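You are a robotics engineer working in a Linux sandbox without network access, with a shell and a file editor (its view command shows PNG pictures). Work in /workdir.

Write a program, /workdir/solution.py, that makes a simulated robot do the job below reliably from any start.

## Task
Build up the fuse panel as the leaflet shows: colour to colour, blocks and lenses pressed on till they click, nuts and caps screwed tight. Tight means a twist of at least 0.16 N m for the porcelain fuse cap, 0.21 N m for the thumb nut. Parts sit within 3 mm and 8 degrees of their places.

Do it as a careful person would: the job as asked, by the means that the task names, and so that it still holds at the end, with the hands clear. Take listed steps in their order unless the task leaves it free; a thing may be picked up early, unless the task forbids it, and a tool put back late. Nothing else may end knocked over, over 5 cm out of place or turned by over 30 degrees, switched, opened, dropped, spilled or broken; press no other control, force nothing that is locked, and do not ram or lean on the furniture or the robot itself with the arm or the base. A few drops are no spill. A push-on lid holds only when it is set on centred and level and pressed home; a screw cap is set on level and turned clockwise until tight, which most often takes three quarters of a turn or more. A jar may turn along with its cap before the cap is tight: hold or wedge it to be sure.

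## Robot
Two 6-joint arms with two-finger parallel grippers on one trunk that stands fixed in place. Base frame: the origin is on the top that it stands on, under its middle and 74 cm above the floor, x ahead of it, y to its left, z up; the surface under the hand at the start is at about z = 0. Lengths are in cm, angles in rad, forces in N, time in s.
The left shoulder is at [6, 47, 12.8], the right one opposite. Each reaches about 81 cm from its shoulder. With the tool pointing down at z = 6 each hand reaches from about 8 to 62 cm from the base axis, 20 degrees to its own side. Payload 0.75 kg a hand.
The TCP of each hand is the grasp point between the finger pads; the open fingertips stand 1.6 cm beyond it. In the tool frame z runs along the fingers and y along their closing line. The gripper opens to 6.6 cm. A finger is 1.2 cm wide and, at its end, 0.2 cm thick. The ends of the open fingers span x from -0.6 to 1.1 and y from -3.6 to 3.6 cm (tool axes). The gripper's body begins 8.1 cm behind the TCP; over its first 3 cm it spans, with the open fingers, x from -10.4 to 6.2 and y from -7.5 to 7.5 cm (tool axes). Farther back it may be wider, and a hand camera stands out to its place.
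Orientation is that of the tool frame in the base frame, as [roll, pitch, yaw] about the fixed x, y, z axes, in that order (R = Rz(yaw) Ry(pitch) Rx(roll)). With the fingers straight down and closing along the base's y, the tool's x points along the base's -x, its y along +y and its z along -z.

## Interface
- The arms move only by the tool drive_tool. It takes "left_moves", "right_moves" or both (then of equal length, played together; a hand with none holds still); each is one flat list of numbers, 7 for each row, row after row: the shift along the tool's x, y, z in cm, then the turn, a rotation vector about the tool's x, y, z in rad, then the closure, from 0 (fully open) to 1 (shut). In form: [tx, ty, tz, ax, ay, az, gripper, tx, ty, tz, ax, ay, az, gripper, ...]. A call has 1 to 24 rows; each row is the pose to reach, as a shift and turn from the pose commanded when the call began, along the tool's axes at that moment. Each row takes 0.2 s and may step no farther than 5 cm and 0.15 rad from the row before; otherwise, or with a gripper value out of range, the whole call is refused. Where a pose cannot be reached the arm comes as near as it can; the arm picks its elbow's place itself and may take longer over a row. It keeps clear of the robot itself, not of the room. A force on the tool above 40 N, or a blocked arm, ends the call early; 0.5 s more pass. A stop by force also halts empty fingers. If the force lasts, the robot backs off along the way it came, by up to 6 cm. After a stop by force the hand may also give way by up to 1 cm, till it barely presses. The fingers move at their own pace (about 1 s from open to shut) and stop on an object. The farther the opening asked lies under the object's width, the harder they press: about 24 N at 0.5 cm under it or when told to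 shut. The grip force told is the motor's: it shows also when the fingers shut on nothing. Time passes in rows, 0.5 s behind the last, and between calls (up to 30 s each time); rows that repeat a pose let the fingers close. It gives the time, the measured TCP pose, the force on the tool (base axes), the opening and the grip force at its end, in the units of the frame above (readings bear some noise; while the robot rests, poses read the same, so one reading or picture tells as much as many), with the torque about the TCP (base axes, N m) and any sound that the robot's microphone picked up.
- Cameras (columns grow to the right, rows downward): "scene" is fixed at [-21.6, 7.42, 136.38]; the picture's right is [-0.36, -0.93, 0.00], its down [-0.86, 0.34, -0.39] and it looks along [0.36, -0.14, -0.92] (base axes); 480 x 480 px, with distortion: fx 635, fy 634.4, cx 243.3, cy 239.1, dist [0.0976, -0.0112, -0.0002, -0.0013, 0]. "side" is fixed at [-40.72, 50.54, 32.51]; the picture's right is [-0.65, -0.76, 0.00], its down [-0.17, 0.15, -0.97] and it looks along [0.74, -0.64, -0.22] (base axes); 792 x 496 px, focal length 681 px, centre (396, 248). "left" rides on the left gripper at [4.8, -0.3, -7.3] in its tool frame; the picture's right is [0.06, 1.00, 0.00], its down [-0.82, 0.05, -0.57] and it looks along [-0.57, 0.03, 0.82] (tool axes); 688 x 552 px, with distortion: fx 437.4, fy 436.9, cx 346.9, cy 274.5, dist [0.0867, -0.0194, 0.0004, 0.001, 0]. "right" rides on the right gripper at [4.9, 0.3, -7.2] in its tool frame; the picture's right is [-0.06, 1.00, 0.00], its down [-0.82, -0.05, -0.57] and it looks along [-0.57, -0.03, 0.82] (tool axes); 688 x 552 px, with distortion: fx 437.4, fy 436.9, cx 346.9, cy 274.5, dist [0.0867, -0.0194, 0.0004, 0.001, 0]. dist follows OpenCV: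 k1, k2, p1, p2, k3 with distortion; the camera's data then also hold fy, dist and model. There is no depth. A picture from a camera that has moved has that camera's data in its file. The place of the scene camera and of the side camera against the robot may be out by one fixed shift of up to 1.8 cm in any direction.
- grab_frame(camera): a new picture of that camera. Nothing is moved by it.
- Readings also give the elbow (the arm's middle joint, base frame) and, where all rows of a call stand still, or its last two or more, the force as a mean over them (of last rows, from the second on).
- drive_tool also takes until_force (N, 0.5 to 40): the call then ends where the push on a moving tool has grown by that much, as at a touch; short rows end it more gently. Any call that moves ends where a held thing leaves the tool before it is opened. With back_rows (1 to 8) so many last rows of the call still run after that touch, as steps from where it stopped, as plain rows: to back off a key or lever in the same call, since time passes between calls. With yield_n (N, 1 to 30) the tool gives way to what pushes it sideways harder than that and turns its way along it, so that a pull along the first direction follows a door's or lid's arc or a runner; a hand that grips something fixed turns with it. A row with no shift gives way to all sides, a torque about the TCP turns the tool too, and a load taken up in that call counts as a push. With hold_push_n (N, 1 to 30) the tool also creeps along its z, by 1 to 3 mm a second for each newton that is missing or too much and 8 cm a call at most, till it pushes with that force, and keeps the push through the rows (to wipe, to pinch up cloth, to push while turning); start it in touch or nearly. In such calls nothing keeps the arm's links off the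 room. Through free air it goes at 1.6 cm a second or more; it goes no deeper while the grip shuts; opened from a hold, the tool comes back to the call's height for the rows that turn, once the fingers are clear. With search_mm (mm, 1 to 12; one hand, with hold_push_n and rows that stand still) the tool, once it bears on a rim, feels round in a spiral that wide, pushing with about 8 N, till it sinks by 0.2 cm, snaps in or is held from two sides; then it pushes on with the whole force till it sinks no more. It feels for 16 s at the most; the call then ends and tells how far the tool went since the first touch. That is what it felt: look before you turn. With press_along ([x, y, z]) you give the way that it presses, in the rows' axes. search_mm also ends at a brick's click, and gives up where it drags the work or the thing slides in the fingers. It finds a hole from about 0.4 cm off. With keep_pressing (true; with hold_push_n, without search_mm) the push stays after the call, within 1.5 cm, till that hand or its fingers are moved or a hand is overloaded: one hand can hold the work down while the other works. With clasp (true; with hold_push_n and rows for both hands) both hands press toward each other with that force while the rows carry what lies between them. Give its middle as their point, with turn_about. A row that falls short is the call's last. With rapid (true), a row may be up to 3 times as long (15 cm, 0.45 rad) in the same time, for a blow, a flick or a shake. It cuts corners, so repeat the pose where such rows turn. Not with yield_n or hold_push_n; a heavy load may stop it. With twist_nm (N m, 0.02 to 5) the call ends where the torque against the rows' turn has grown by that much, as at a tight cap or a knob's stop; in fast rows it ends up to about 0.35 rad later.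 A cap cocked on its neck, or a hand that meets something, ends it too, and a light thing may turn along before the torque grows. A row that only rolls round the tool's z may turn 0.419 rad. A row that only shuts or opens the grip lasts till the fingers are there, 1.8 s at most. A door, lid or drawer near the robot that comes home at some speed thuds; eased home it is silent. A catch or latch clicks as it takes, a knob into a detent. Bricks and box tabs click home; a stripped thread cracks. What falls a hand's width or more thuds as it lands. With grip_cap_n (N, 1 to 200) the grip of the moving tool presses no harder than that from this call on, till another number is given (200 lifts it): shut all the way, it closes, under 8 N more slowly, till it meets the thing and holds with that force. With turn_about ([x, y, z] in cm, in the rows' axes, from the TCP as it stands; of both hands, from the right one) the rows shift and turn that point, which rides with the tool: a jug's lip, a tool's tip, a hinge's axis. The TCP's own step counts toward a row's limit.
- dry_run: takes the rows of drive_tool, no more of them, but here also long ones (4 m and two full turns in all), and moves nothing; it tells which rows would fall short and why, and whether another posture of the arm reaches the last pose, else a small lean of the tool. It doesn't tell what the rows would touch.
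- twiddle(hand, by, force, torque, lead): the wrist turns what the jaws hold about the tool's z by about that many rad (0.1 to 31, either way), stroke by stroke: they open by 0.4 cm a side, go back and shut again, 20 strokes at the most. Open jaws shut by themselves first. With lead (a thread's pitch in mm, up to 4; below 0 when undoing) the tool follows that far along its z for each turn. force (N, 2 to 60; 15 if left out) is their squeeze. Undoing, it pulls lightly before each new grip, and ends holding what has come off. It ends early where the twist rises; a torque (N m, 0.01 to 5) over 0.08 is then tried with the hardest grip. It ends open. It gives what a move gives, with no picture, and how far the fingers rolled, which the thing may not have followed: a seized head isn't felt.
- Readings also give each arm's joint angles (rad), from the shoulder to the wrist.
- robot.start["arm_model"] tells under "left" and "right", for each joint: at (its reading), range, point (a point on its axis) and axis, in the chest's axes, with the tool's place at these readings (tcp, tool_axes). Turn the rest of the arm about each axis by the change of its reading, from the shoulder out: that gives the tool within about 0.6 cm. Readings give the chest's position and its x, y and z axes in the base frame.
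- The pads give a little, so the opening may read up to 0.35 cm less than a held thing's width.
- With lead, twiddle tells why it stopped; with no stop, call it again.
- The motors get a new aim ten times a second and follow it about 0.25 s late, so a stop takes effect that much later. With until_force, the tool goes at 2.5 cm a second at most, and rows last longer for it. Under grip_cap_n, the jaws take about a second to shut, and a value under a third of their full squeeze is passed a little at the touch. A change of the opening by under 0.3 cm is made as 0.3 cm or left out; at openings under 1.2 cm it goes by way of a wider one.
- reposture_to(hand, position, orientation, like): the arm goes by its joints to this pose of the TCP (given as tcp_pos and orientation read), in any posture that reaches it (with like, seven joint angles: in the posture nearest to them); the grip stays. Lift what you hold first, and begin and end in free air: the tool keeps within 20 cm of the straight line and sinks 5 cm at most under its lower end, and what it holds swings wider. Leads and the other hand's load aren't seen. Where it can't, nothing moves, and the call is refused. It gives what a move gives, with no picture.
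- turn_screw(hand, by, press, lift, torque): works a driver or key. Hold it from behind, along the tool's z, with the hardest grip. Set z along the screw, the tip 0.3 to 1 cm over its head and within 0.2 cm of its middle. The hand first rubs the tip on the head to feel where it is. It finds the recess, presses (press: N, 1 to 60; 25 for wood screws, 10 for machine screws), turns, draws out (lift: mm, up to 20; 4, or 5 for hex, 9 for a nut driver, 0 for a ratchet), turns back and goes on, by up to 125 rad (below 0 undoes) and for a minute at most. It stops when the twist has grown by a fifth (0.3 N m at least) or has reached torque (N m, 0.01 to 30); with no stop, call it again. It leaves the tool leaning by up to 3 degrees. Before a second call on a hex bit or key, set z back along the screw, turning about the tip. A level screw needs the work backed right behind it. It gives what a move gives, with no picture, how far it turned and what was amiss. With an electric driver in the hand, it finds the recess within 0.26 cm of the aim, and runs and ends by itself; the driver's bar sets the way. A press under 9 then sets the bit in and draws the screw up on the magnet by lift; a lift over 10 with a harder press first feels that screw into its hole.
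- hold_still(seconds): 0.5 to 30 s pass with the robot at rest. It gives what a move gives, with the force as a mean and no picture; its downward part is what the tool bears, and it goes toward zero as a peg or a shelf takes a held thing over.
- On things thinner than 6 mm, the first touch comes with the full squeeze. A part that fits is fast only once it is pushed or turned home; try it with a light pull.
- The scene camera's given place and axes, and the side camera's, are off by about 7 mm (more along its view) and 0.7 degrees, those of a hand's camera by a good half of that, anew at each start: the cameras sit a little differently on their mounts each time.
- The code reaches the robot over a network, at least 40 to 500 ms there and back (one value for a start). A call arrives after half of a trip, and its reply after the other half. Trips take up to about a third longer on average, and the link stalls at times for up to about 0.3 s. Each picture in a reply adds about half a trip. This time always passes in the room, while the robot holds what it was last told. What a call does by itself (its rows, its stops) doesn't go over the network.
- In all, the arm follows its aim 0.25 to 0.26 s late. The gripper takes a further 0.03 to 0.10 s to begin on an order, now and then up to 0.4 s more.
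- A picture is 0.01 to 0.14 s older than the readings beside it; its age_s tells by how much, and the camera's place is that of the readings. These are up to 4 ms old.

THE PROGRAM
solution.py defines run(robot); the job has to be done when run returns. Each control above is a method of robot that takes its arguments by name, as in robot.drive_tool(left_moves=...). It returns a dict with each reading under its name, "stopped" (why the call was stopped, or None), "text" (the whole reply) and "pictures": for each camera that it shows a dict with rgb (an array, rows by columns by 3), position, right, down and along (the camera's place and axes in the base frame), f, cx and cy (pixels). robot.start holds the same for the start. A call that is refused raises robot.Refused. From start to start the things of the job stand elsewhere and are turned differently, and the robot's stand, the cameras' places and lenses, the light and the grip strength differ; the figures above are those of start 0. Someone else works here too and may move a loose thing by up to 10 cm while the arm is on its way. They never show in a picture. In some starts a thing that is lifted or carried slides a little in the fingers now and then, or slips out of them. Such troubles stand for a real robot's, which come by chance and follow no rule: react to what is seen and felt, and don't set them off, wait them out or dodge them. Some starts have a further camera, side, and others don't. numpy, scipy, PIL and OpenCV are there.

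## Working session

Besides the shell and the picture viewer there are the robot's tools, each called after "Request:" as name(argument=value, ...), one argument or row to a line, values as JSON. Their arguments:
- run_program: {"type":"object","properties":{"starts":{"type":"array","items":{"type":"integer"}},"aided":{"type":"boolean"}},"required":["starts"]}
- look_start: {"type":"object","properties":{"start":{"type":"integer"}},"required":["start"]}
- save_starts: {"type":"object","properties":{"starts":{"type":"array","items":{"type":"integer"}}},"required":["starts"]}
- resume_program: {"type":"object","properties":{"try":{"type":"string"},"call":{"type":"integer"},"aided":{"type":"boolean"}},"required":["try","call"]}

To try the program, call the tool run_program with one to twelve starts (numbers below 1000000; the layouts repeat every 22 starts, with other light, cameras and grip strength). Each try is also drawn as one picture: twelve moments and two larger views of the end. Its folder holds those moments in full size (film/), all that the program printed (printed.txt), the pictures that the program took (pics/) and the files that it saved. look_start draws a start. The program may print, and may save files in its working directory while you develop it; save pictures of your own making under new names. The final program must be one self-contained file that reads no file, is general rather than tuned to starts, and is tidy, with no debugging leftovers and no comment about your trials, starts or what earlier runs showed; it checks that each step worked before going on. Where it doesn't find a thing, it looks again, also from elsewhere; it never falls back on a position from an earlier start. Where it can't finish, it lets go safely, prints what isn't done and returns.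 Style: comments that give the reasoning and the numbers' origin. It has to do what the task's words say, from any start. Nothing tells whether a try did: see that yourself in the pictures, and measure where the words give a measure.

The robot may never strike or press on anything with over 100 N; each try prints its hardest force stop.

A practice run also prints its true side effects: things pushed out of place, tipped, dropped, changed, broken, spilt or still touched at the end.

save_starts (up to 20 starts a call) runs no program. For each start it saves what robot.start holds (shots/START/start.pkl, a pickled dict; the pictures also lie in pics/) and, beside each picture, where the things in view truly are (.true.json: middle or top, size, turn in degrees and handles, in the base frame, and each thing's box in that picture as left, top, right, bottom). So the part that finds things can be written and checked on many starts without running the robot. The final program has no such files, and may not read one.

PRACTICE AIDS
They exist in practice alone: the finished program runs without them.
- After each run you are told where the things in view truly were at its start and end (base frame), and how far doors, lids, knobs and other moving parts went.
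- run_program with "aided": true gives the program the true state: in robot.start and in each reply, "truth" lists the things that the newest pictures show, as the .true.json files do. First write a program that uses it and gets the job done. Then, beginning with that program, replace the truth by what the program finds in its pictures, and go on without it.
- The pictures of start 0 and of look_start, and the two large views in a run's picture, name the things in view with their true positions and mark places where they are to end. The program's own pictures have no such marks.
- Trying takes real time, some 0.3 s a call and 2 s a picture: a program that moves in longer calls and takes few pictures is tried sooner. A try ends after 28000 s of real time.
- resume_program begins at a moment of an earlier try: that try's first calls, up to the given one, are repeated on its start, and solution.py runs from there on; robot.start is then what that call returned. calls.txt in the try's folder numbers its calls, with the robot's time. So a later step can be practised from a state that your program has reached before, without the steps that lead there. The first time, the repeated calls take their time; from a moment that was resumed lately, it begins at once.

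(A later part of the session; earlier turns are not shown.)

```bash
cd /workdir/src; cat s7_motion*
```

```text
# ------------------------------------------------------------------ motion
# The arm is a cloud of points that has to stay above a map of heights. So
# the way straight up from a free pose is always free.

PAD, TIP = .37, 1.6         # the middle of the fingertips' edge, in the tool's x and z


def lattice(x, y, z, step):
    ticks = [np.linspace(low, high, int((high - low) / step) + 2) for low, high in (x, y, z)]
    return np.stack(np.meshgrid(*ticks), -1).reshape(-1, 3)


@lru_cache(maxsize=None)
def hand_points(opening):
    """Points of the fingers, and of the rest of the hand, in the tool's frame."""
    fingers = [[x, side * (opening / 2 + out * (.13 + .46 * back)), TIP - back]
               for back in (0, .6, 1.3, 2.1, 3, 4, 5) for side in (-1, 1) for out in (0, 1)
               for x in np.linspace(-.13 - .36 * back, .87 + .2 * back, 3)]
    half = opening / 2 + 4.3
    body = [lattice((-3, 2.6), (-half, half), (-8, -4.2), 2.4),     # the fingers' carriages
            lattice((-3.2, 3.2), (-7.7, 7.7), (-11, -8), 3.1),      # their rail
            lattice((3, 6.4), (-1.6, 1.6), (-10, -6.8), 3.5),       # the camera
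            lattice((-10.4, -3), (-2.5, 2.5), (-14, -9.3), 2.6),    # a bracket opposite
            lattice((-3.5, 3.5), (-3.5, 3.5), (-23, -13), 3.6)]     # the wrist
    return np.array(fingers), np.concatenate(body)


def arm_points(arm, q, opening):
    """The same in the base frame, with the forearm's underside."""
    elbow, wrist, _, tool = links(arm.shoulder, q)
    fingers, body = hand_points(round(opening, 1))
    forearm = np.linspace(wrist, elbow, 7)[:, None] + [[3, 0, -3], [-3, 0, -3], [0, 3, -3], [0, -3, -3]]
    return apply(tool, fingers), np.r_[apply(tool, body), forearm.reshape(-1, 3)]


def sunk(points, heights):
    """How far the points reach into the heights; below 0 if they are clear."""
    return (heights[cells(points)] - points[:, 2]).max()


def attitude(heading, tilt=0., lean=0.):
    """A tool's rotation. Tilt swings the fingers toward the heading and lowers the camera."""
    return rot_z(heading) @ rot_y(-tilt) @ rot_x(lean) @ DOWN


def outward(arm, point):
    """The level direction from the arm's shoulder to a point."""
    way = (point - arm.shoulder) * [1, 1, 0]
    return way / norm(way)


def bearing(arm, point):
    return np.arctan2(*outward(arm, point)[1::-1])


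class Terrain:
    """The heights of all things, widened by several margins."""

    def __init__(self, scene, without=None):
        known, unknown = scene.known_heights(without), scene.unknown_heights()
        self.known = known
        self.close = cv2.dilate(known, round_kernel(.25))
        self.near = cv2.dilate(known, round_kernel(.75))
        self.unknown = cv2.dilate(unknown, round_kernel(.5))
        self.wide = cv2.dilate(np.maximum(known, unknown), round_kernel(1.5))
        free = (np.maximum(known, unknown) == 0).astype(np.uint8)
        self.room = cv2.distanceTransform(free, cv2.DIST_L2, 5) * CELL

    def blocked(self, arm, T, opening):
        """Whether a pose is out of reach, or well inside a known thing."""
        q = arm.solve(T)
        return q is None or sunk(np.concatenate(arm_points(arm, q, opening)), self.known) > .3

    def cost(self, arm, T, opening):
        """How awkward a pose is: under 1 is good, infinite is out of reach or in a known thing."""
        q = arm.solve(T)
        if q is None or arm.leeway(q).min() < .05:      # some is kept for corrections
            return np.inf
        fingers, body = arm_points(arm, q, opening)
        if sunk(fingers, self.close) > -.1 or sunk(body, self.near) > -.6:
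            return np.inf
        return ((np.maximum(1 - arm.leeway(q) / .4, 0) ** 2).sum() * 2.5
                + min(max(sunk(fingers, self.near), 0), 1.5)
                + min(max(sunk(body, self.wide) + 1.5, 0), 4) * .5
                + max(sunk(np.r_[fingers, body], self.unknown), 0) * 2)

    def free_roll(self, arm, T):
        """The widest range of the last joint through which the hand can turn at this pose."""
        q = inverse(arm.shoulder, T)
        angles = np.linspace(JOINT_LOW[5] + .15, JOINT_HIGH[5] - .15, 58) + arm.offset[5]
        bodies = [arm_points(arm, np.r_[q[:5], angle], 5.)[1] for angle in angles]
        free = [max(sunk(body, self.near) + .6, sunk(body, self.unknown)) < 0 for body in bodies]
        runs = [[angle for angle, _ in run] for ok, run in groupby(zip(angles, free), lambda a: a[1])
                if ok]
        widest = max(runs, key=len, default=arm.posture[5] + np.array([-.5, .5]))
        return widest[0], widest[-1]

    def danger(self, arm, path, load):
        """How much of a joint path passes within 1.5 cm of something, or lower than a cap is tall.

        A part may have been moved to any place that was seen free.
        """
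        total = 0.
        for q in path:
            points = np.concatenate([*arm_points(arm, q, arm.width),
                                     apply(forward(arm.shoulder, q), load)])
            total += np.clip(max(sunk(points, self.wide) + 1.5, 6.3 - points[:, 2].min()), 0, 4)
        return total

    def route(self, arm, goal, load=np.zeros((0, 3))):
        """A joint path up, across and down to the goal that keeps clear, or most nearly so."""
        def ascent(q, height):
            path, T = [q], forward(arm.shoulder, q)
            # Where the arm cannot rise straight, it draws toward the middle of its reach.
            way = outward(arm, T[:3, 3]) * np.sign(35 - norm((T[:3, 3] - arm.shoulder)[:2]))
            while T[2, 3] < height - .01:
                rise = min(1.5, height - T[2, 3]) * Z
                steps = (shift(*rise + aside * way) @ T for aside in (0, .5, 1, 2))
                T = next((step for step in steps if arm.solve(step) is not None), None)
                if T is None:
                    break
                path.append(arm.solve(T))
            return path

        def between(a, b):
            return list(np.linspace(a, b, int(2 * arm.strides([a, (a + b) / 2, b]).sum()) + 2)[1:])

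        if arm.solve(goal) is None:
            raise Trouble(f'the {arm.hand} arm cannot reach that far')
        options = []
        for detour, height in product(range(5), (0, 8, 10.5, 13, 16, 20, 25)):
            up, down = ascent(arm.posture, height), ascent(arm.solve(goal), height)
            stops = [up[-1], down[-1]]
            if detour:
                middle = forward(arm.shoulder, np.mean(stops, axis=0))
                inward = -outward(arm, middle[:3, 3])
                aside = (8 * inward, 8 * X, 16 * inward, 15 * X)[detour - 1]
                stops.insert(1, arm.solve(shift(*aside) @ middle))
                if stops[1] is None:
                    continue
            across = [q for a, b in zip(stops, stops[1:]) for q in between(a, b)]
            danger = self.danger(arm, [up[-1]] + across, load)
            options.append((danger + .02 * len(options), up[1:] + across + down[-2::-1]))
            if danger == 0:
                break
        return min(options, key=lambda option: option[0])[1]

    def viewpoint(self, arm, aim, distance, heading, tilt=0., lean=0.):
        """A roomy tool pose, near the attitude wished for, from which the camera faces aim."""
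        options = sorted(product(np.arange(-3, 3.1, .25), (0, .25, .5), (.42, .6, .8), (0, 5, 10)),
                         key=lambda o: abs(o[0]) + 3 * o[1] + 3 * o[2] + .15 * o[3])
        for turn, more_tilt, angle, farther in options:
            # The fingers hide what lies more than 0.8 rad from their direction.
            R = attitude(heading + turn, tilt + more_tilt, lean)
            sight = R @ [-np.sin(angle), 0, np.cos(angle)]
            T = pose(R, aim - (distance + farther) * sight - R @ arm.mount[:3, 3])
            if (self.cost(arm, T, FULL_WIDTH) < 1.2 and norm((T[:3, 3] - arm.shoulder)[:2]) > 20
                    and sunk(np.concatenate(arm_points(arm, arm.solve(T), FULL_WIDTH)),
                             self.wide) < -2):
                return T
        return None


# ---------------------------------------------------------------- planning
# A part is built in by the right hand, from straight above. One that lies on
# its side, or beyond that hand's reach, is first set down again: picked with
# the hand tilted one way and set down with it tilted the other way, it makes
# a quarter turn.

# The fingertips' height above a part's underside while it is built in: low
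# enough for a firm hold, high enough to clear the panel when the part is home.
BUILD_GRIPS = {'block': 1., 'ring': 1.15, 'cartridge': 3., 'nut': .4, 'lens': .6, 'cap': 3.6,
               'cover': .6}
HEADINGS = np.radians(np.arange(0, 360, 15))
QUARTER = np.pi / 2
REGRIP_COST = 4.

# tool: the pose that holds the part. held: the part's pose in the tool's frame.
# span: its width between the fingers. back: how far short the hand stops to look at it.
Grip = namedtuple('Grip', 'arm tool held span opening back')
# target: the part as it is to be set down, or None if it can be built in.
Move = namedtuple('Move', 'cost grip target')


def grip_at(arm, part, tool):
    points = apply(inv(tool), part.points)
    span = KINDS['cover'].width if part.kind == 'cover' else np.ptp(points[:, 1])
    back = (part.points[:, 2].max() - apply(tool, TIP * Z)[2] + 1.5) / -tool[2, 2]
    return Grip(arm, tool, inv(tool) @ part.pose, span, min(span + 1.8, FULL_WIDTH),
                np.clip(back, 4, 6.5))


def closing_headings(part):
    """The tool's headings at which the fingers meet two opposite sides of the part."""
    level = [axis for axis in part.pose[:3, :3].T if abs(axis[2]) < .5]
    if part.kind != 'block':
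        if abs(part.pose[2, 2]) > .9:
            return HEADINGS
        level = [part.pose[:3, 2], np.cross(Z, part.pose[:3, 2])]
    return [np.arctan2(axis[1], axis[0]) + flip for axis in level for flip in (0, np.pi)]


def turns_to_upright(R):
    return round(angle_between(R[:3, 2], Z) / QUARTER)


class Planner:
    def __init__(self, scene, arms, part):
        self.left, self.right = arms['left'], arms['right']
        self.terrain = Terrain(scene, without=part)
        self.panel, self.failed_grips = scene.panel, scene.failed_grips

    def grip_cost(self, grip):
        cost = self.terrain.cost(grip.arm, grip.tool, grip.opening)
        for step in (shift(z=-grip.back), shift(z=-grip.back / 2)):
            if cost < np.inf:
                cost = max(cost, self.terrain.cost(grip.arm, grip.tool @ step, grip.opening))
        liftable = cost < np.inf and grip.arm.solve(shift(z=5) @ grip.tool) is not None
        failures = sum(norm(difference(grip.tool, tool) * [1, 1, 1, 6, 6, 6]) < 2.5
                       for tool in self.failed_grips)
        return cost + 2 * failures if liftable else np.inf

    def to_build(self, part):
        """The best grip for building the part in from where it is."""
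        if not part.upright or norm((part.waist - self.right.shoulder)[:2]) > 60:
            return None
        point = apply(part.pose, [0, RIB_Y * (part.kind == 'cover'), BUILD_GRIPS[part.kind]])
        headings = HEADINGS
        if part.kind in ('block', 'cover'):
            headings = yaw_of(part.pose) + QUARTER * (part.kind == 'block') + np.array([0, np.pi])
        moves = []
        for heading in headings:
            R = attitude(heading)
            grip = grip_at(self.right, part, pose(R, point - R @ [PAD, 0, TIP]))
            cost = self.grip_cost(grip) + .1 * abs(wrap(heading - bearing(self.right, point)))
            if part.kind == 'cover':
                on_panel = self.panel @ shift(z=SPACER_TOP + 4) @ inv(grip.held)
                cost += self.terrain.cost(self.right, on_panel, 1.)
            moves.append(Move(cost, grip, None))
        return cheapest(moves)

    def to_free(self, part):
        """The best grip for taking a part out of a tight spot, and a roomy place for it."""
        moves = []
        for arm, R in product((self.left, self.right), map(attitude, closing_headings(part))):
            alongs = (0, -1, 1) if np.ptp(part.points @ R[:, 0]) > 4 else (0, -.4, .4)
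            for along, depth, room in product(alongs, (.6, .2, -.2, -.5), (1.8, .8)):
                tool = pose(R, part.waist - R @ [PAD + along, 0, TIP - depth])
                grip = grip_at(arm, part, tool)
                grip = grip._replace(opening=min(grip.span + room, FULL_WIDTH))
                insecure = 2 * abs(along) / max(alongs) - 2 * depth - .5 * room + .2 * grip.span
                moves.append(Move(self.grip_cost(grip) + insecure, grip, None))
        move = cheapest(moves)
        target = move and next(self.set_downs(part, move.grip, 0, False), None)
        return target and move._replace(target=target[1])

    def picks(self, part, turns_left):
        """Ways to pick the part for setting it down again: (cost, grip, turn), the best first."""
        best = {}
        for arm, heading, turn in product((self.left, self.right), closing_headings(part),
                                          (0, QUARTER, -QUARTER)):
            turned = rot(-turn * attitude(heading)[:, 1]) @ part.pose[:3, :3]
            if turns_to_upright(turned) > min(turns_left, turns_to_upright(part.pose) - bool(turn)):
                continue
            waists = [part.waist[2], part.resting(turned, 0, 0).waist[2]]
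            tilts = np.radians(-np.sign(turn) * np.arange(35, 56, 5) if turn else np.arange(-48, 49, 12))
            for tilt in tilts:
                # The fingertips' lower corner stays 0.3 cm above the table at both ends.
                both = np.array([tilt, tilt + turn])
                depth = np.clip(((waists - .5 * abs(np.sin(both)) - .3) / np.cos(both)).min(), .22, 1)
                R = attitude(heading, tilt)
                tool = pose(R, part.waist - R @ [PAD, 0, TIP - depth])
                if arm.solve(tool) is None:
                    continue
                grip = grip_at(arm, part, tool)
                cost = (self.grip_cost(grip) + (0 if turn else 1.5 * abs(tilt))
                        + 2 * max(grip.span - 4.8, 0))
                key = arm.hand, turn, tilt, round(grip.span)
                if cost < best.get(key, (np.inf,))[0]:
                    best[key] = cost, grip, turn
        return sorted(best.values(), key=lambda pick: pick[0])

    def spots(self, part, arm, last):
        """Free places that the arm reaches, as (cost, x, y), the best first."""
        x, y, room = GRID_X[::10, ::10], GRID_Y[::10, ::10], self.terrain.room[::10, ::10]
        own, right = (np.hypot(x - a.shoulder[0], y - a.shoulder[1]) for a in (arm, self.right))
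        cost = (.25 * np.maximum(8 - room, 0) + .015 * np.hypot(x - part.waist[0], y - part.waist[1])
                + .1 * np.maximum(own - 52, 0) + .1 * np.maximum(26 - own, 0)
                + (.12 if last else .03) * np.maximum(right - 50, 0))
        good = (room > KINDS[part.kind].height / 2 + 2) & (own < 67) & (own > 18) & (x > 2)
        if last:
            good &= right < 57
        return sorted(zip(cost[good], x[good], y[good]))[:45]

    def set_downs(self, part, grip, turn, last):
        """Ways to set the picked part down, as (cost, the part as it then stands)."""
        turned = part.resting(rot(-turn * grip.tool[:3, 1]) @ part.pose[:3, :3], 0, 0)
        for spot_cost, x, y in self.spots(part, grip.arm, last):
            options = []
            for heading in HEADINGS[::2]:
                target = pose(rot_z(heading), (x, y, 0)) @ turned.pose
                cost = self.grip_cost(grip._replace(tool=target @ inv(grip.held)))
                if cost < 8:
                    options.append((spot_cost + cost, replace(part, pose=target)))
            options.sort(key=lambda option: option[0])
            yield from options[:1 if turned.upright and part.kind != 'block' else None]

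    def search(self, part, regrips):
        """The first move of a good plan with so many set-downs, with the whole plan's cost."""
        if regrips == 0:
            return self.to_build(part)
        best = None
        for pick_cost, grip, turn in self.picks(part, regrips - 1)[:8]:
            if best is not None and best.cost < pick_cost + 2:
                break
            options = sorted(islice(self.set_downs(part, grip, turn, regrips == 1), 16),
                             key=lambda option: option[0])
            plans = ((cost, target, self.search(target, regrips - 1)) for cost, target in options)
            for cost, target, rest in islice((plan for plan in plans if plan[2]), 4 // regrips):
                best = cheapest([best, Move(pick_cost + cost + rest.cost, grip, target)])
        return best

    def plan(self, part):
        best = None
        for regrips in range(1 if part.kind == 'cover' else 4):
            if best is not None and best.cost < REGRIP_COST * regrips + 2:
                break
            move = self.search(part, regrips)
            best = cheapest([best, move and move._replace(cost=move.cost + REGRIP_COST * regrips)])
        return best


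def cheapest(moves):
    return min((move for move in moves if move is not None and move.cost < np.inf),
               key=lambda move: move.cost, default=None)
```

```bash
cd /workdir/src; cat s8_handling*
```

```text
# ---------------------------------------------------------------- handling

# Where each arm looks to see its share of the table.
SURVEY = {'right': [(46, -48), (26, -52), (26, -34), (47, -30), (46, -12), (27, -16), (10, -31),
                    (9, -14), (16, 1), (33, 3)],
          'left': [(52, 24), (52, 6), (36, -6), (36, 10), (36, 26), (20, 24), (20, 8), (18, -8),
                   (6, 14), (6, 28)]}
# The pads fix a held part's y and its turns about x and z; the rest may slide.
IN_HAND = (.15, .03, .15, .012, .04, .015)
SURE = .68      # true parts score more from close by, other things less

# What a hand holds: the part as it stood, the grip, and the part in the tool's frame.
Load = namedtuple('Load', 'part grip held')


def in_air(model, foot=-99.):
    """A part's shapes as they show from close by, with nothing hidden above the height foot."""
    brass = all(shape.colour.endswith(('brass', 'black')) for shape in model)
    return [shape._replace(foot=foot, colour='polished' if brass else shape.colour)
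            for shape in model]


def in_hand(view, held, behind='table'):
    """The held part with its pose in the tool's frame fitted to the view."""
    model, drawing = in_air(held.model), dict(camera=view.arm.mount, behind=behind)
    stayed = fit(view, model, held.pose, IN_HAND, (20, 10, 4), spacing=4, **drawing)
    # It slides downward, if at all: that is along the fingers unless the hand is tilted.
    aside = .15 if view.tool[2, 2] < -.98 else .8
    start = scan(view, model, held.pose, np.array([aside, 0, 1.3, 0, .3, 0]), **drawing)
    slid = fit(view, model, held.pose, (aside, .03, .8, .012, .3, .015), (10, 6, 4), start=start,
               spacing=4, **drawing)
    found = slid if slid.quality > stayed.quality + .08 else stayed
    return replace(held, pose=found.pose, score=found.quality)


def screened(view, held):
    """The pixels that the fingers and the held part hide; the cover's holes can be seen through."""
    labels = paint(view, held.model, inv(view.arm.mount) @ held.pose)[0]
    solid = [not (s.layer == 1 and s.colour in ('any', 'table')) for s in held.model] + [False]
    return view.hidden | (cv2.dilate(np.uint8(solid)[labels], np.ones((11, 11), np.uint8)) > 0)


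class Handler:
    """Finds things on the table, and picks them up and sets them down."""

    def __init__(self, robot):
        self.robot = robot
        self.arms = {hand: Arm(robot, hand) for hand in ('right', 'left')}
        self.scene = Scene()
        self.random = np.random.default_rng(0)
        self.load = None

    def park(self, arm):
        side = np.sign(arm.shoulder[1])
        rest = pose(attitude(-.3 * side), (30, 42 * side, 26))
        if norm(arm.tool[:3, 3] - rest[:3, 3]) > 6:
            arm.follow(Terrain(self.scene).route(arm, rest))

    def travel(self, arm, goal):
        """Take the arm to a pose, with the other one out of its way."""
        for other in self.arms.values():
            if other is not arm:
                self.park(other)
        terrain = Terrain(self.scene)
        if self.load is None:
            arm.follow(terrain.route(arm, goal))
        else:
            arm.follow(terrain.route(arm, goal, self.load.held.points[::4]), speed=.65)
        if norm(difference(arm.tool, goal) * [1, 1, 1, 15, 15, 15]) > 2:
            raise Trouble(f'the {arm.hand} hand did not get where it was sent')

    def look_at(self, arm, aim, distance, turn=0., tilt=0., lean=0.):
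        """A view of a point, or None if there is no roomy pose for it."""
        aim = np.r_[aim, 0.][:3]
        T = Terrain(self.scene).viewpoint(arm, aim, distance, bearing(arm, aim) + turn, tilt, lean)
        if T is None:
            return None
        self.travel(arm, T)
        if arm.opening < FULL_WIDTH:        # shut fingers hide half of the picture
            arm.set_opening(FULL_WIDTH)
        return arm.look()

    def sweep(self, arm, turn):
        views = [self.look_at(arm, aim, 34, turn * (-1) ** i)
                 for i, aim in enumerate(SURVEY[arm.hand])]
        return [view for view in views if view is not None]

    def sight_panel(self, arm, panel):
        """Look at the panel from a dozen postures, which tell the joints' errors apart."""
        model, views = bare_panel(), []
        nearest, spread = (19, .42) if arm.hand == 'right' else (24, .3)
        for k in range(24):
            aim = panel[:3, 3] + [*self.random.uniform(-3, 3, 2), 2]
            view = self.look_at(arm, aim, nearest + self.random.uniform(0, 9),
                                (k % 12 - 5.5) * spread, *self.random.uniform(-.4, .4, 2))
            if view is None:
                continue
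            views.append(view)
            found = find_plate(view, model, 2.5, ROUGHLY) or fit(
                view, model, panel, ROUGHLY,
                start=scan(view, model, panel, np.array([3.5, 3.5, 0, 0, 0, .12])))
            if found.quality > .62 and found.count > 100:
                arm.note_panel(view, found)
            if k >= 11 and len(arm.sightings) >= 10:
                break
        if len(arm.sightings) < 4:
            raise Trouble(f'the {arm.hand} camera does not see the panel well')
        return views

    def survey(self):
        """Calibrate both arms on the panel, and find all that stands on the table."""
        views, panel = [], None
        for arm in self.arms.values():
            own = []
            for turn in (.5, -.9):
                own += self.sweep(arm, turn)
                arm.gain = white_balance(own)
                for view in own:
                    view.refresh()
                if panel is None:
                    fits = filter(None, (find_plate(view, bare_panel(), 2.5, ROUGHLY) for view in own))
                    best = max(fits, key=lambda found: found.quality * found.count, default=None)
                    panel = best and level(best.pose)
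                if panel is not None:
                    break
            else:
                raise Trouble('the panel is nowhere to be seen')
            own += self.sight_panel(arm, panel)
            arm.fingers = arm.find_fingers(own)
            panel = calibrate([a for a in self.arms.values() if a.fingers], panel)
            views += own
        self.scene.panel = panel
        for view in views:
            view.refresh()
            self.scene.look_for_cover(view)
        for view in views * 2:      # the second round drops what later views disprove
            self.scene.look_for_parts(view)
        for view in views:
            self.scene.chart(view)

    def candidates(self, kind, colour, least_score=SURE):
        return [part for part in self.scene.loose
                if (part.kind, part.colour) == (kind, colour) and part.score > least_score]

    def search(self, kind, colour, places):
        """Look at places on the table until one more part of this sort is known."""
        known = len(self.candidates(kind, colour))
        self.scene.missed.add((kind, colour))
        for place in places:
            arms = sorted(self.arms.values(), key=lambda arm: norm(arm.shoulder[:2] - place[:2]))
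            views = (self.look_at(arm, place[:2], 26, self.random.uniform(-1, 1)) for arm in arms)
            view = next(filter(None, views), None)
            if view is not None:
                if kind == 'cover':
                    self.scene.look_for_cover(view)
                self.scene.observe(view)
            if len(self.candidates(kind, colour)) > known:
                return

    def search_round(self, part, place):
        """Look for a part that has gone from a place: it may have rolled, or have been moved."""
        self.search(part.kind, part.colour, [place[:2]] + list(lathe([(10, 0)], *place[:2], sides=5)))

    def choose(self, kind, colour):
        """The part of this sort that is easiest to get at, and the next move for it."""
        for searched in (False, True):
            plans = [(part, Planner(self.scene, self.arms, part).plan(part))
                     for part in self.candidates(kind, colour)]
            plans = [plan for plan in plans if plan[1] is not None]
            if plans:
                return min(plans, key=lambda plan: plan[1].cost)
            if not searched:
                doubtful = [part.waist for part in self.candidates(kind, colour, 0.)]
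                self.search(kind, colour, doubtful + list(np.array(sum(SURVEY.values(), []))))
        raise Trouble(f'no {colour} {kind} is to be had')

    def inspect(self, arm, part):
        """Read the part afresh from close by; None if it is not there."""
        view = arm.look()
        if part.kind == 'cover':
            found = fit(view, part.model, level(part.pose), ON_TABLE)
            readings = [replace(part, pose=found.pose, score=found.quality, distance=15.)]
        else:
            readings = [measure(view, part, (24, 10, 4))]
            if readings[0].score < .85:
                readings += [self.scene.identify(view, part.colour, middle)
                             for middle in patches(view, part.colour)
                             if norm(view.ground(middle, part.waist[2]) - part.waist) < 3]
        best = max(filter(None, readings), key=lambda reading: reading.trust)
        if best.score > .6:
            self.scene.add(best, overruling=True)
        self.scene.loose = [other for other in self.scene.loose if other is not part]
        self.scene.observe(view)
        alike = set(self.scene.overlapping(best)) & set(self.candidates(part.kind, part.colour))
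        return next(iter(alike), None)

    def refit(self, view, behind='table'):
        """Measure where the load now sits in the fingers."""
        self.load = self.load._replace(held=in_hand(view, self.load.held, behind))
        return self.load.held

    def look_ahead(self, part, move, checked):
        """Look at one thing that a move relies on and that is not yet checked; False if there is none.

        Things may have been moved to where a tilted hand's body comes low, or
        to where the part is to be set down.
        """
        arm, wishes = move.grip.arm, []
        if part.kind == 'block' and part.top < 1.5:
            across = np.arctan2(*part.pose[1::-1, 2]) - bearing(arm, part.waist)
            wishes.append((part.waist, 22, wrap(2 * across) / 2, .3))
        tools = [move.grip.tool] * int(move.grip.tool[2, 2] > -.97)
        tools += [move.target.pose @ inv(move.grip.held)] if move.target else []
        for tool in tools:
            points = np.concatenate(arm_points(arm, arm.solve(tool), move.grip.opening))
            low = points[points[:, 2] < 6.5] * [1, 1, 0]
            wishes.append(((low.min(0) + low.max(0)) / 2, 30))
        for aim, distance, *attitudes in wishes:
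            if all(norm(aim - other) > 5 or distance != far for other, far in checked):
                checked.append((aim, distance))
                view = self.look_at(arm, aim, distance, *attitudes)
                if view is not None:
                    self.scene.observe(view)
                return True
        return False

    def approach(self, arm, tool):
        """Bring the open fingers round a part, stopping at anything in their way."""
        for goal, speed in ((tool @ shift(z=-1.2), .5), (tool, .25)):
            if not arm.slide(goal, speed, until_force=14) and norm((arm.tool - tool)[:3, 3]) > .6:
                raise Trouble(f'something is in the way of the {arm.hand} hand')
        arm.settle(tool, TIP * Z, .12, 3)
        if norm(apply(arm.tool, TIP * Z) - apply(tool, TIP * Z)) > .7:
            raise Trouble(f'the {arm.hand} hand does not get to its part')

    def pick(self, part, grip):
        """Pick the part up; False if things are not as planned."""
        arm = grip.arm
        arm.opening = grip.opening
        self.scene.failed_grips.append(grip.tool)       # until it has worked
        self.travel(arm, grip.tool @ shift(z=-grip.back))
        known = len(self.candidates(part.kind, part.colour))
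        seen = self.inspect(arm, part)
        if len(self.candidates(part.kind, part.colour)) < known:
            self.search_round(part, part.waist)
            return False
        change = seen and motion_between(part, seen)
        if change is None or norm(seen.waist - part.waist) > 1.2:
            return False
        tool = change @ grip.tool
        if Terrain(self.scene, without=seen).blocked(arm, tool, grip.opening):
            return False
        self.approach(arm, tool)
        if not self.grasp(replace(seen, pose=change @ part.pose), grip._replace(tool=tool)):
            self.inspect(arm, seen)
            return False
        self.scene.loose.remove(seen)
        self.scene.failed_grips.pop()
        arm.slide(shift(z=3.5) @ tool)
        self.refit(arm.look())
        return True

    def grasp(self, part, grip, tolerance=.4):
        """Shut the fingers on the part; if the width is not its own, let go and draw back."""
        arm = grip.arm
        arm.set_opening(0)
        if abs(arm.width + .1 - grip.span) > tolerance:     # the pads give by about 0.1 cm
            arm.set_opening(grip.opening)
            arm.slide(grip.tool @ shift(z=-grip.back))
            return False
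        held = replace(part, pose=grip.held.copy())
        held.pose[[0, 2], 3] = (inv(arm.tool) @ part.pose)[[0, 2], 3]
        self.load = Load(part, grip, held)
        return True

    def put_down(self, target):
        grip = self.load.grip
        arm, planned = grip.arm, target.pose @ inv(grip.held)
        self.scene.failed_grips.append(planned)         # until it has worked
        self.travel(arm, shift(z=3) @ planned)
        self.scene.failed_grips.pop()
        held = self.refit(arm.look())
        tool = target.pose @ inv(held.pose)
        if arm.solve(tool) is None:
            tool = planned
        if arm.slide(shift(z=.8) @ tool, until_force=14):
            arm.slide(shift(z=-.15) @ tool, .2, until_force=7)
        waist = apply(arm.tool, held.waist)
        standing = target.resting(target.pose[:3, :3], *waist[:2])
        arm.set_opening(grip.opening)
        self.load = None
        self.scene.loose.append(standing)
        arm.slide(planned @ shift(z=-grip.back), .4)
        if self.inspect(arm, standing) is None:
            self.search_round(standing, waist)

    def fetch(self, kind, colour):
        """Get a part of this sort into the right hand, held as it is built in."""
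        checked = []
        for _ in range(8):
            part, move = self.choose(kind, colour)
            while self.look_ahead(part, move, checked):
                part, move = self.choose(kind, colour)
            if self.pick(part, move.grip):
                if move.target is None:
                    return
                self.put_down(move.target)
        raise Trouble(f'the {colour} {kind} could not be picked up')

    def empty_hands(self):
        """After a mishap, put back what is still held, or look for it where it fell."""
        if self.load is None:
            return
        part, grip, _ = self.load
        arm = grip.arm
        arm.drive([np.eye(4)])
        if arm.width > grip.span - .6:
            self.put_down(part)
        else:
            self.load = None
            self.search_round(part, arm.tool[:3, 3])


def motion_between(part, seen):
    """The shift and turn on the table from one reading of a part to another, if they are alike."""
    turn, alike = 0., part.pose[:3, 2] @ seen.pose[:3, 2]
    either_way = seen.kind in TOP_MARKS and not seen.top
    if (abs(alike) if either_way else alike) < np.cos(.3):
        return None
    if part.kind in ('block', 'cover') or abs(part.pose[2, 2]) < .9:
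        axis = 2 if abs(part.pose[2, 2]) < .9 else 0
        turn = np.arctan2(*seen.pose[1::-1, axis]) - np.arctan2(*part.pose[1::-1, axis])
        turn = wrap(2 * turn) / 2
    return pose(rot_z(turn), seen.waist) @ shift(*-part.waist) if abs(turn) < .3 else None
```

```bash
cd /workdir/src; cat s9_building* s9z_run*
```

```text
# ---------------------------------------------------------------- building

Job = namedtuple('Job', 'kind colour place')
JOBS = ([Job('block', colour, place) for colour, place in CLIPS.items()]
        + [Job(kind, colour, place) for kind in ('ring', 'cartridge')
           for colour, place in SOCKETS.items()]
        + [Job('cover', 'grey', (0., 0.))]
        + [Job('nut', 'brass', place) for place in STUDS]
        + [Job('lens', 'orange', place) for place in LAMPS]
        + [Job('cap', 'white', place) for place in SOCKETS.values()])

# Heights of a part's underside above the table. entry: where it strikes if it
# is off its place. rest: how far it goes in under a light push. home: where it
# ends. floor: what lies below this cannot be seen then.
Seat = namedtuple('Seat', 'entry rest home floor')
SEATS = {'block': Seat(2.1, 1.6, 1.5, 2.2), 'ring': Seat(4., 3.1, 3.1, 4.1),
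         'cartridge': Seat(4.9, 4.1, 3.5, 5.), 'cover': Seat(5.96, 4., 4., 4.),
         'nut': Seat(5.96, 5.1, 4.35, 4.4), 'lens': Seat(5.49, 4.65, 4.5, 4.6),
         'cap': Seat(4.5, 3.97, 3.05, 4.5)}
CLICKING = ('block', 'lens')
HOVER = 9.3     # a held part's underside clears the cartridges and the caps
# tips: the fingertips' height while they turn it. angle: how far it turns from
# the thread's start until it is tight. twist: the twist that the task asks for.
Thread = namedtuple('Thread', 'tips angle twist')
THREADS = {'nut': Thread(4.9, 38., .21), 'cap': Thread(7.1, 18.8, .16)}
WRIST_FRICTION = .08        # N m; it shows in the wrist's reading
PADS = np.array([.32, 0, TIP])      # where the pads hold a knurl by the whole of its flats
NEARLY = (.3, .3, .2, .004, .004, .02)      # spread of the panel's pose as the hand sees it
TRIES = 7


def clearance(kind):
    """The opening that frees a part in the panel. A block has a socket right beside it."""
    return KINDS[kind].width + (.8 if kind == 'block' else 1.4)


def at_home(job):
    return Part(job.kind, job.colour, shift(*job.place, SEATS[job.kind].home))


def sits_well(job, part):
    """Whether a part, as measured, is within the task's 3 mm and 8 degrees of its place.

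    A picture reads a lean about 1 degree too small, and a block or a cartridge,
    whose foot is hidden, about 0.13 cm too high.
    """
    step = difference(part.pose, at_home(job).pose)
    too_high = step[2] - .13 * (job.kind in ('block', 'cartridge'))
    return norm(step[:2]) < .3 and too_high < .27 and norm(step[3:5]) < .095


def seen_in_place(view, panel, job):
    """The part as the view shows it in its place, in the panel's frame."""
    part, seat = at_home(job), SEATS[job.kind]
    model, guess = in_air(part.model, seat.floor - seat.home), panel @ part.pose
    lean = .15 if job.kind == 'cartridge' else .03      # only a cartridge has room to lean
    drawing = dict(behind='any', spacing=4)
    spread = (.12, .12, .4, lean, lean, .02)
    raised = shift(z=.5) @ guess
    other = scan(view, model, raised, np.array([0, 0, .6, 2 * lean, 2 * lean, 0]), behind='any')
    home = fit(view, model, guess, spread, (10, 6, 4), **drawing)
    off = fit(view, model, guess, spread, (10, 6, 4), start=other, **drawing)
    found = off if off.quality > home.quality + .05 else home
    part = replace(part, pose=inv(panel) @ found.pose)
    # What seems to lie well below its seat is the coloured floor of an empty clip or socket.
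    return replace(part, score=found.quality * (part.pose[2, 3] > seat.home - .5))


class Builder(Handler):
    """Builds the parts into the panel with the right hand."""

    def __init__(self, robot):
        super().__init__(robot)
        self.arm = self.arms['right']

    def holding_at(self, job, height, turn):
        """The tool's pose that holds the load upright over its place."""
        return self.scene.panel @ pose(rot_z(turn), (*job.place, height)) @ inv(self.load.held.pose)

    def load_place(self):
        """The middle of the load's underside, in the panel's frame."""
        return (inv(self.scene.panel) @ self.arm.tool @ self.load.held.pose)[:3, 3]

    def awkwardness(self, terrain, T, opening):
        """The cost of a pose over the panel; it is less if the camera faces the panel's middle."""
        in_view = -T[:3, 0] @ (self.scene.panel[:3, 3] - T[:3, 3])
        return terrain.cost(self.arm, T, opening) - .05 * in_view

    def best_turn(self, job):
        """The load's turn on the panel that leaves the arm most room."""
        terrain, arm, seat = Terrain(self.scene), self.arm, SEATS[job.kind]
        first, last = JOINT_LOW[5], JOINT_HIGH[5]
        if job.kind in THREADS:
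            first, last = terrain.free_roll(arm, self.holding_at(job, seat.home, 0))

        def cost(turn):
            low = arm.solve(self.holding_at(job, seat.home, turn))
            if low is None:
                return np.inf
            wished = first + 1 if job.kind in THREADS else 0
            return (self.awkwardness(terrain, self.holding_at(job, HOVER, turn), arm.width)
                    + .3 * abs(low[5] - wished) + 5 * (not first < low[5] < last))

        return min({'cover': [0], 'block': [0, np.pi]}.get(job.kind, HEADINGS), key=cost)

    def locate_panel(self, view, hidden=None):
        """Refine the panel's pose as this posture sees it, so that the arm's errors cancel."""
        found = fit(view, panel_model(self.scene.built), level(self.scene.panel), NEARLY, (16, 8, 4),
                    hidden=hidden, spacing=4)
        if found.quality > .55:
            self.scene.panel = found.pose
        return found.quality > .55

    def take_aim(self):
        """Measure the load and the panel in one picture."""
        view = self.arm.look()
        held = self.refit(view, 'any')
        if angle_between(held.pose[:3, 2], -Z) > .3:
            raise Trouble(f'the {held} has turned in the fingers')
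        if not self.locate_panel(view, screened(view, held)):
            raise Trouble('the panel is not where it was')

    def has_entered(self, job):
        seat, place = SEATS[job.kind], self.load_place()
        return norm(place[:2] - job.place) < .6 and place[2] < (seat.entry + seat.rest) / 2

    def insert(self, job):
        """Lower the load into its place as far as it goes under a light push."""
        arm, seat, turn = self.arm, SEATS[job.kind], self.best_turn(job)
        self.travel(arm, self.holding_at(job, HOVER, turn))
        for _ in range(3):
            self.take_aim()
            arm.heard = ''
            above = self.holding_at(job, seat.entry + .3, turn)
            if arm.slide(above, .3, until_force=12):
                arm.settle(above, self.load.held.pose[:3, 3], .05)
                arm.slide(self.holding_at(job, seat.rest - .2, turn), .2, until_force=8)
            if not self.has_entered(job) and self.load_place()[2] < seat.entry + .5:
                if arm.press(9, search_mm=4):
                    # The search leaves the command aside; a stop by force puts it back on the hand.
                    arm.drive([shift(z=.3)], until_force=1)
            if self.has_entered(job) or 'snap' in arm.heard:
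                return
            arm.slide(shift(z=HOVER - self.load_place()[2]) @ arm.tool, .3)
        raise Trouble(f'the {self.load.held} does not go into its place')

    def press_home(self, job, again):
        """Press the load home, no harder than it takes; whether it has got there.

        Under a push the soft arm bends aside, by up to 0.6 mm for each newton,
        so it is steered back at each step.
        """
        arm, start, seat = self.arm, self.arm.tool, SEATS[job.kind]
        heights, steered = [self.load_place()[2]] * 2, np.zeros(3)

        def is_home(slack):
            if job.kind in CLICKING:
                return 'snap' in arm.heard
            sinking = heights[-2] - heights[-1] > .1
            return heights[-1] < seat.home + (-.2 if sinking else slack)

        # The load's height is known to 0.2 cm, a ring's only to 0.4. What goes in
        # freely is therefore pressed hard only once a picture has shown it too high.
        # A cartridge may stick part of the way in, so it is given less benefit of the doubt.
        slack = (.5 if seat.rest == seat.home else .05) - .3 * again
        for force in (*range(10, 30, 3), 30):       # 30 N is the most that can be asked for
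            if is_home(slack):
                break
            aside = np.clip(apply(start, PADS) - apply(arm.tool, PADS), -.4, .4) * [1, 1, 0]
            arm.press(force, 1.2, aside)
            steered += aside
            heights.append(self.load_place()[2])
        arm.press(1.5, 1., -steered)
        if job.kind == 'cartridge':     # it stays leaning as it is let go
            arm.settle(shift(z=arm.tool[2, 3] - start[2, 3]) @ start, PADS, .08, 3)
        # What was home already does not click again, but bears the push without sliding in the fingers.
        return is_home(max(slack, .2)) or again and heights[-1] > seat.home - .4

    def let_go(self, kind):
        self.load = None
        self.arm.set_opening(clearance(kind))

    def turn_hand(self, start, roll, speed, **options):
        """From the pose start, turn the hand about the pads' middle till its last joint is at roll."""
        arm, axis = self.arm, shift(*apply(start, PADS))
        angle = roll - inverse(arm.shoulder, start)[5]
        poses = [axis @ pose(rot_z(-part)) @ inv(axis) @ start
                 for part in np.linspace(0, angle, int(10 * abs(angle)) + 2)]
        path = [arm.solve(T) for T in poses]
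        if any(q is None for q in path):
            raise Trouble('the wrist cannot turn there')
        return arm.follow(path, speed, **options) and poses[-1]

    def regrip(self, job, roll):
        """Let go of a nut or cap, turn the open hand back, and shut the fingers on it again."""
        arm = self.arm
        with suppress(Slipped):
            arm.press(1.5)      # takes off the push, so that the arm does not jump
        self.let_go(job.kind)
        R = attitude(yaw_of(arm.tool @ pose(DOWN)))
        tips = apply(self.scene.panel, [*job.place, THREADS[job.kind].tips])
        arm.settle(self.turn_hand(pose(R, tips - R @ PADS), roll, .95), PADS, .08, 3)
        arm.set_opening(0)
        if abs(arm.width + .15 - KINDS[job.kind].width) > .3:
            raise Trouble(f'the {job.kind} is not on its thread')

    def tighten(self, job, wanted):
        """Turn on in small steps till the wrist reads the twist wanted; the most that it kept up."""
        arm, twists, most = self.arm, [0.], 0.
        for step in range(36):
            # A cap gains 0.5 N m in a whole step; a nut's thread and the pads yield far more.
            angle = .008 if job.kind == 'cap' and twists[-1] > .15 else .025
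            arm.drive([shift(*PADS) @ pose(rot_z(angle)) @ shift(*-PADS)] * 2)
            twists.append(arm.twist)
            # Once the knurl is squeezed out to the pads' edge, a sideways push passes for twist.
            aside = apply(inv(self.scene.panel) @ arm.tool, PADS)[:2] - job.place
            if norm(aside) > .42 or arm.width < KINDS[job.kind].width - .32:
                break
            most = max(most, min(np.mean(twists[-2:]), min(twists[-2:]) + .03))
            runs_freely = step > 10 and max(twists[-10:]) < .2
            if most > wanted or runs_freely:
                break
        return most

    def screw(self, job, again):
        """Run the nut or cap in the fingers down its thread, stroke by stroke, and tighten it."""
        arm, thread = self.arm, THREADS[job.kind]
        first, last = Terrain(self.scene).free_roll(arm, arm.tool)
        if again and self.load_place()[2] > SEATS[job.kind].home + .3:
            with suppress(Slipped):     # in case it sits cocked
                self.turn_hand(arm.tool, first, .5, hold_push_n=3)
        wanted, enough = (margin * thread.twist + WRIST_FRICTION for margin in (1.5, 1.25))
        turned = 0.
        while turned < thread.angle + 25:
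            begin = arm.posture[5]
            # A stop takes effect late, so the hand goes slowly where the thread may end.
            gently = again or turned + last - begin > thread.angle - 2
            # The report of a slip also comes when the pads ride over the knurl's corners.
            with suppress(Slipped):
                if self.turn_hand(arm.tool, last, .3 if gently else .85, hold_push_n=3,
                                  twist_nm=.8 * thread.twist) is False:
                    if arm.posture[5] > last - 1:
                        turned += arm.posture[5] - begin
                        self.regrip(job, max(first, last - 1.5))
                        begin = arm.posture[5]
                    most = self.tighten(job, wanted)
                    if most > wanted:
                        return True
                    if most > enough:       # a weak grip may not pass on the whole margin
                        wanted = max(wanted - .02, enough)
                    turned += 4 * (most == 0)       # the panel may have shifted: give up soon
            turned += max(arm.posture[5] - begin, 1)
            self.regrip(job, first)
        raise Trouble(f'the {job.kind} does not get tight')

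    def fasten(self, job, again=False):
        """Make the load fast in its place and leave it there; whether it felt right."""
        try:
            return (self.screw if job.kind in THREADS else self.press_home)(job, again)
        finally:
            self.leave(job)

    def leave(self, job):
        """Open the fingers before anything else, lest they lift the panel, and draw back."""
        self.let_go(job.kind)
        self.scene.built[JOBS.index(job):] = [at_home(job)]
        self.arm.slide(shift(z=4.5) @ self.arm.tool, .3)

    def install(self, job):
        try:
            self.insert(job)
        except MISHAPS:
            if self.has_entered(job):
                self.leave(job)
            raise
        return self.fasten(job)

    def poses_over(self, job, height, opening, axis=Z):
        """Poses with the fingertips at a height over a place, the best first.

        If the part's axis leans, the fingers are to close the way that it leans.
        """
        terrain, panel = Terrain(self.scene), self.scene.panel
        point = apply(panel, np.r_[job.place, height] + [0, RIB_Y * (job.kind == 'cover'), 0])
        headings = HEADINGS
        if job.kind in ('block', 'cover'):
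            headings = yaw_of(panel) + QUARTER * (job.kind == 'block') + np.array([0, np.pi])
        options = []
        for R in map(attitude, headings):
            T = pose(R, point - R @ PADS)
            if self.arm.solve(T) is not None:
                cost = self.awkwardness(terrain, shift(z=max(HOVER + 1 - height, 0)) @ T, opening)
                options.append((cost + 10 * abs(R[:, 0] @ axis)
                                + .2 * abs(self.arm.solve(T)[5] - self.arm.posture[5]), T))
        return [T for cost, T in sorted(options, key=lambda option: option[0]) if cost < np.inf]

    def find_seated(self, job):
        """The part as it sits in its place, from up to three sides; None if it is not there."""
        index, home = JOBS.index(job), at_home(job)
        self.scene.built[index:] = [home]
        self.arm.opening = clearance(job.kind)
        poses = self.poses_over(job, home.points[:, 2].max() + 2.5, self.arm.opening)
        readings, votes = [], 0
        while poses and len(readings) < 3:
            self.travel(self.arm, poses[0])
            view = self.arm.look()
            if job.kind != 'cover':     # the cover would be compared with itself
                self.locate_panel(view)
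            part = seen_in_place(view, self.scene.panel, job)
            if part.score > .48:        # an empty place scores 0.3 at the most
                votes += 1 if sits_well(job, part) else -1
            if votes > 0:
                if job.kind == 'cover':
                    # It has 0.12 cm of play; what is measured of that is partly the arm's error.
                    step = np.clip(.6 * difference(part.pose, home.pose), -.12, .12)
                    home.pose = nudged(home.pose, step * [1, 1, 0, 0, 0, 1])
                return part
            readings.append(part)
            poses = [T for T in poses if angle_between(T[:3, 0], poses[0][:3, 0]) > 1]
        there = [part for part in readings
                 if part.score > .4 and norm(part.pose[:2, 3] - job.place) < .5]
        if there:
            return max(there, key=lambda part: part.score - .2 * sits_well(job, part))
        del self.scene.built[index:]
        return None

    def take_again(self, job, part):
        """Take hold of a part that is in its place, but is not home or leans."""
        arm, panel, height = self.arm, self.scene.panel, part.pose[2, 3]
        axis = (panel @ part.pose)[:3, 2]
        arm.opening = min(clearance(job.kind) + 8 * norm(axis[:2]), FULL_WIDTH)
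        poses = self.poses_over(job, height + BUILD_GRIPS[job.kind], arm.opening, axis)
        if not poses:
            raise Trouble(f'there is no room to take the {part} again')
        upright = replace(part, pose=panel @ shift(*job.place, height))
        grip = grip_at(arm, upright, poses[0])._replace(opening=arm.opening)
        self.travel(arm, grip.tool @ shift(z=-grip.back))
        self.approach(arm, grip.tool)
        if not self.grasp(upright, grip):
            raise Trouble(f'the {part} is not in its place')

    def find_panel(self):
        """Look for the panel anew, in case it has been moved."""
        model = panel_model(self.scene.built)
        for turn in (0, 1, -1, 2, -2):
            view = self.look_at(self.arm, self.scene.panel[:3, 3], 30, turn)
            covered = any(part.kind == 'cover' for part in self.scene.built)
            found = view and (find_plate(view, model, 4.3 if covered else 2.5, ON_TABLE)
                              or fit(view, model, level(self.scene.panel), ON_TABLE))
            if found and found.quality > .6:
                self.scene.panel = level(found.pose)
                return
        raise Trouble('the panel is nowhere to be seen')

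    def find_stray(self, job):
        """A part of this sort on or beside the panel or the cover, as seen from several sides."""
        scene, readings = self.scene, []
        for plate in [scene.panel] + [part.pose for part in scene.loose if part.kind == 'cover']:
            for half, turn in product((-6, 6), (0, 1.6, -1.6)):
                view = self.look_at(self.arm, apply(plate, [half, 0, 2]), 27, turn)
                middles = scene.stray_patches(view, job.kind, job.colour, plate) if view else []
                parts = (identify_raised(view, job.colour, uv, job.kind) for uv in middles[:3])
                readings += [(view.camera[:3, 3], part) for part in parts if part and part.score > .45]
            # The coloured floor in a socket's neck may pass for a ring.
            necks = apply(scene.panel, [[*place, 3.1] for place in SOCKETS.values()])
            strays = [(support, part) for support, part in triangulated(readings)
                      if norm(necks - part.waist, axis=1).min() > 1.1]
            if strays:
                return max(strays, key=lambda stray: stray[0])[1]
        return None

    def salvage(self, job):
        """If a part has fallen on the panel or the cover, take it back to the table."""
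        # A cap's white cannot be told from the cover's grey.
        part = None if job.kind in ('cap', 'cover') else self.find_stray(job)
        if part is None:
            return
        self.scene.loose = [other for other in self.scene.loose if other.kind != part.kind
                            or norm((other.waist - part.waist)[:2]) > 2]
        move = Planner(self.scene, self.arms, None).to_free(part)
        if move is None:
            raise Trouble(f'the {part} has fallen where it cannot be gripped')
        arm, grip = move.grip.arm, move.grip
        self.scene.failed_grips.append(grip.tool)
        arm.opening = grip.opening
        self.travel(arm, grip.tool @ shift(z=-grip.back))
        arm.slide(grip.tool, .3, until_force=10)
        if not self.grasp(part, grip, tolerance=1.4):     # a cartridge's tip is 1.25 cm long
            raise Trouble(f'the {part} could not be taken off the panel')
        self.load = self.load._replace(part=move.target)
        if not arm.slide(shift(z=4.5) @ arm.tool, .3, until_force=12):
            self.load = None
            arm.set_opening(arm.width + 1)
            arm.slide(shift(z=4.5) @ arm.tool, .3)
            raise Trouble(f'the {part} is stuck on the panel')
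        self.put_down(move.target)

    def make_room(self):
        """Move a part from between the panel and the arm's base, before the cover narrows that gap."""
        def gap(part):
            beyond = abs(apply(inv(self.scene.panel), part.waist)[:2]) - np.array(BOARD[:2]) / 2
            return norm(np.maximum(beyond, 0)) + norm((part.waist - self.arm.shoulder)[:2]) - BASE_RADIUS

        checked = []
        for _ in range(5):
            part = next((part for part in self.scene.loose if part.kind in ('nut', 'lens')
                         and part.score > SURE and gap(part) < 10), None)
            move = part and Planner(self.scene, self.arms, part).search(part, 2 - part.upright)
            if move is None:
                return
            if not self.look_ahead(part, move, checked) and self.pick(part, move.grip):
                self.put_down(move.target)

    def build(self, job):
        """Build one part in, and see that it sits well. After a mishap, go on from what is seen."""
        fast = False
        for attempt in range(TRIES):
            try:
                part = None
                if attempt == 0:
                    self.make_room()
                else:
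                    self.empty_hands()
                    self.find_panel()
                    part = self.find_seated(job)
                    needed = sum(other[:2] == job[:2] for other in JOBS[JOBS.index(job):])
                    missing = len(self.candidates(job.kind, job.colour)) < needed
                    if part is None and (missing or attempt > 1):
                        self.salvage(job)
                if part is None or not (fast and sits_well(job, part)):
                    fast = False
                    if part is None:
                        self.fetch(job.kind, job.colour)
                        fast = self.install(job)
                    else:
                        self.take_again(job, part)
                        fast = self.fasten(job, again=True)
                    part = self.find_seated(job)
                if not (part and fast and sits_well(job, part)):
                    raise Trouble(f'the {job.colour} {job.kind} is not home in its place')
                return
            except MISHAPS:
                if attempt == TRIES - 1:
                    raise

    def stand_down(self):
        """Put back what is still held, and take both hands clear of the work."""
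        with suppress(*MISHAPS):
            self.empty_hands()
        self.load = None
        for arm in self.arms.values():
            with suppress(*MISHAPS):
                self.park(arm)


def run(robot):
    builder, to_do = Builder(robot), list(JOBS)
    try:
        builder.survey()
        while to_do:
            builder.build(to_do[0])
            del to_do[0]
        print('The panel is built up.')
    except MISHAPS as trouble:
        print(f'Stopped, as {trouble}.')
        print('Not done: ' + ', '.join(f'{job.colour} {job.kind}' for job in to_do) + '.')
    builder.stand_down()
```

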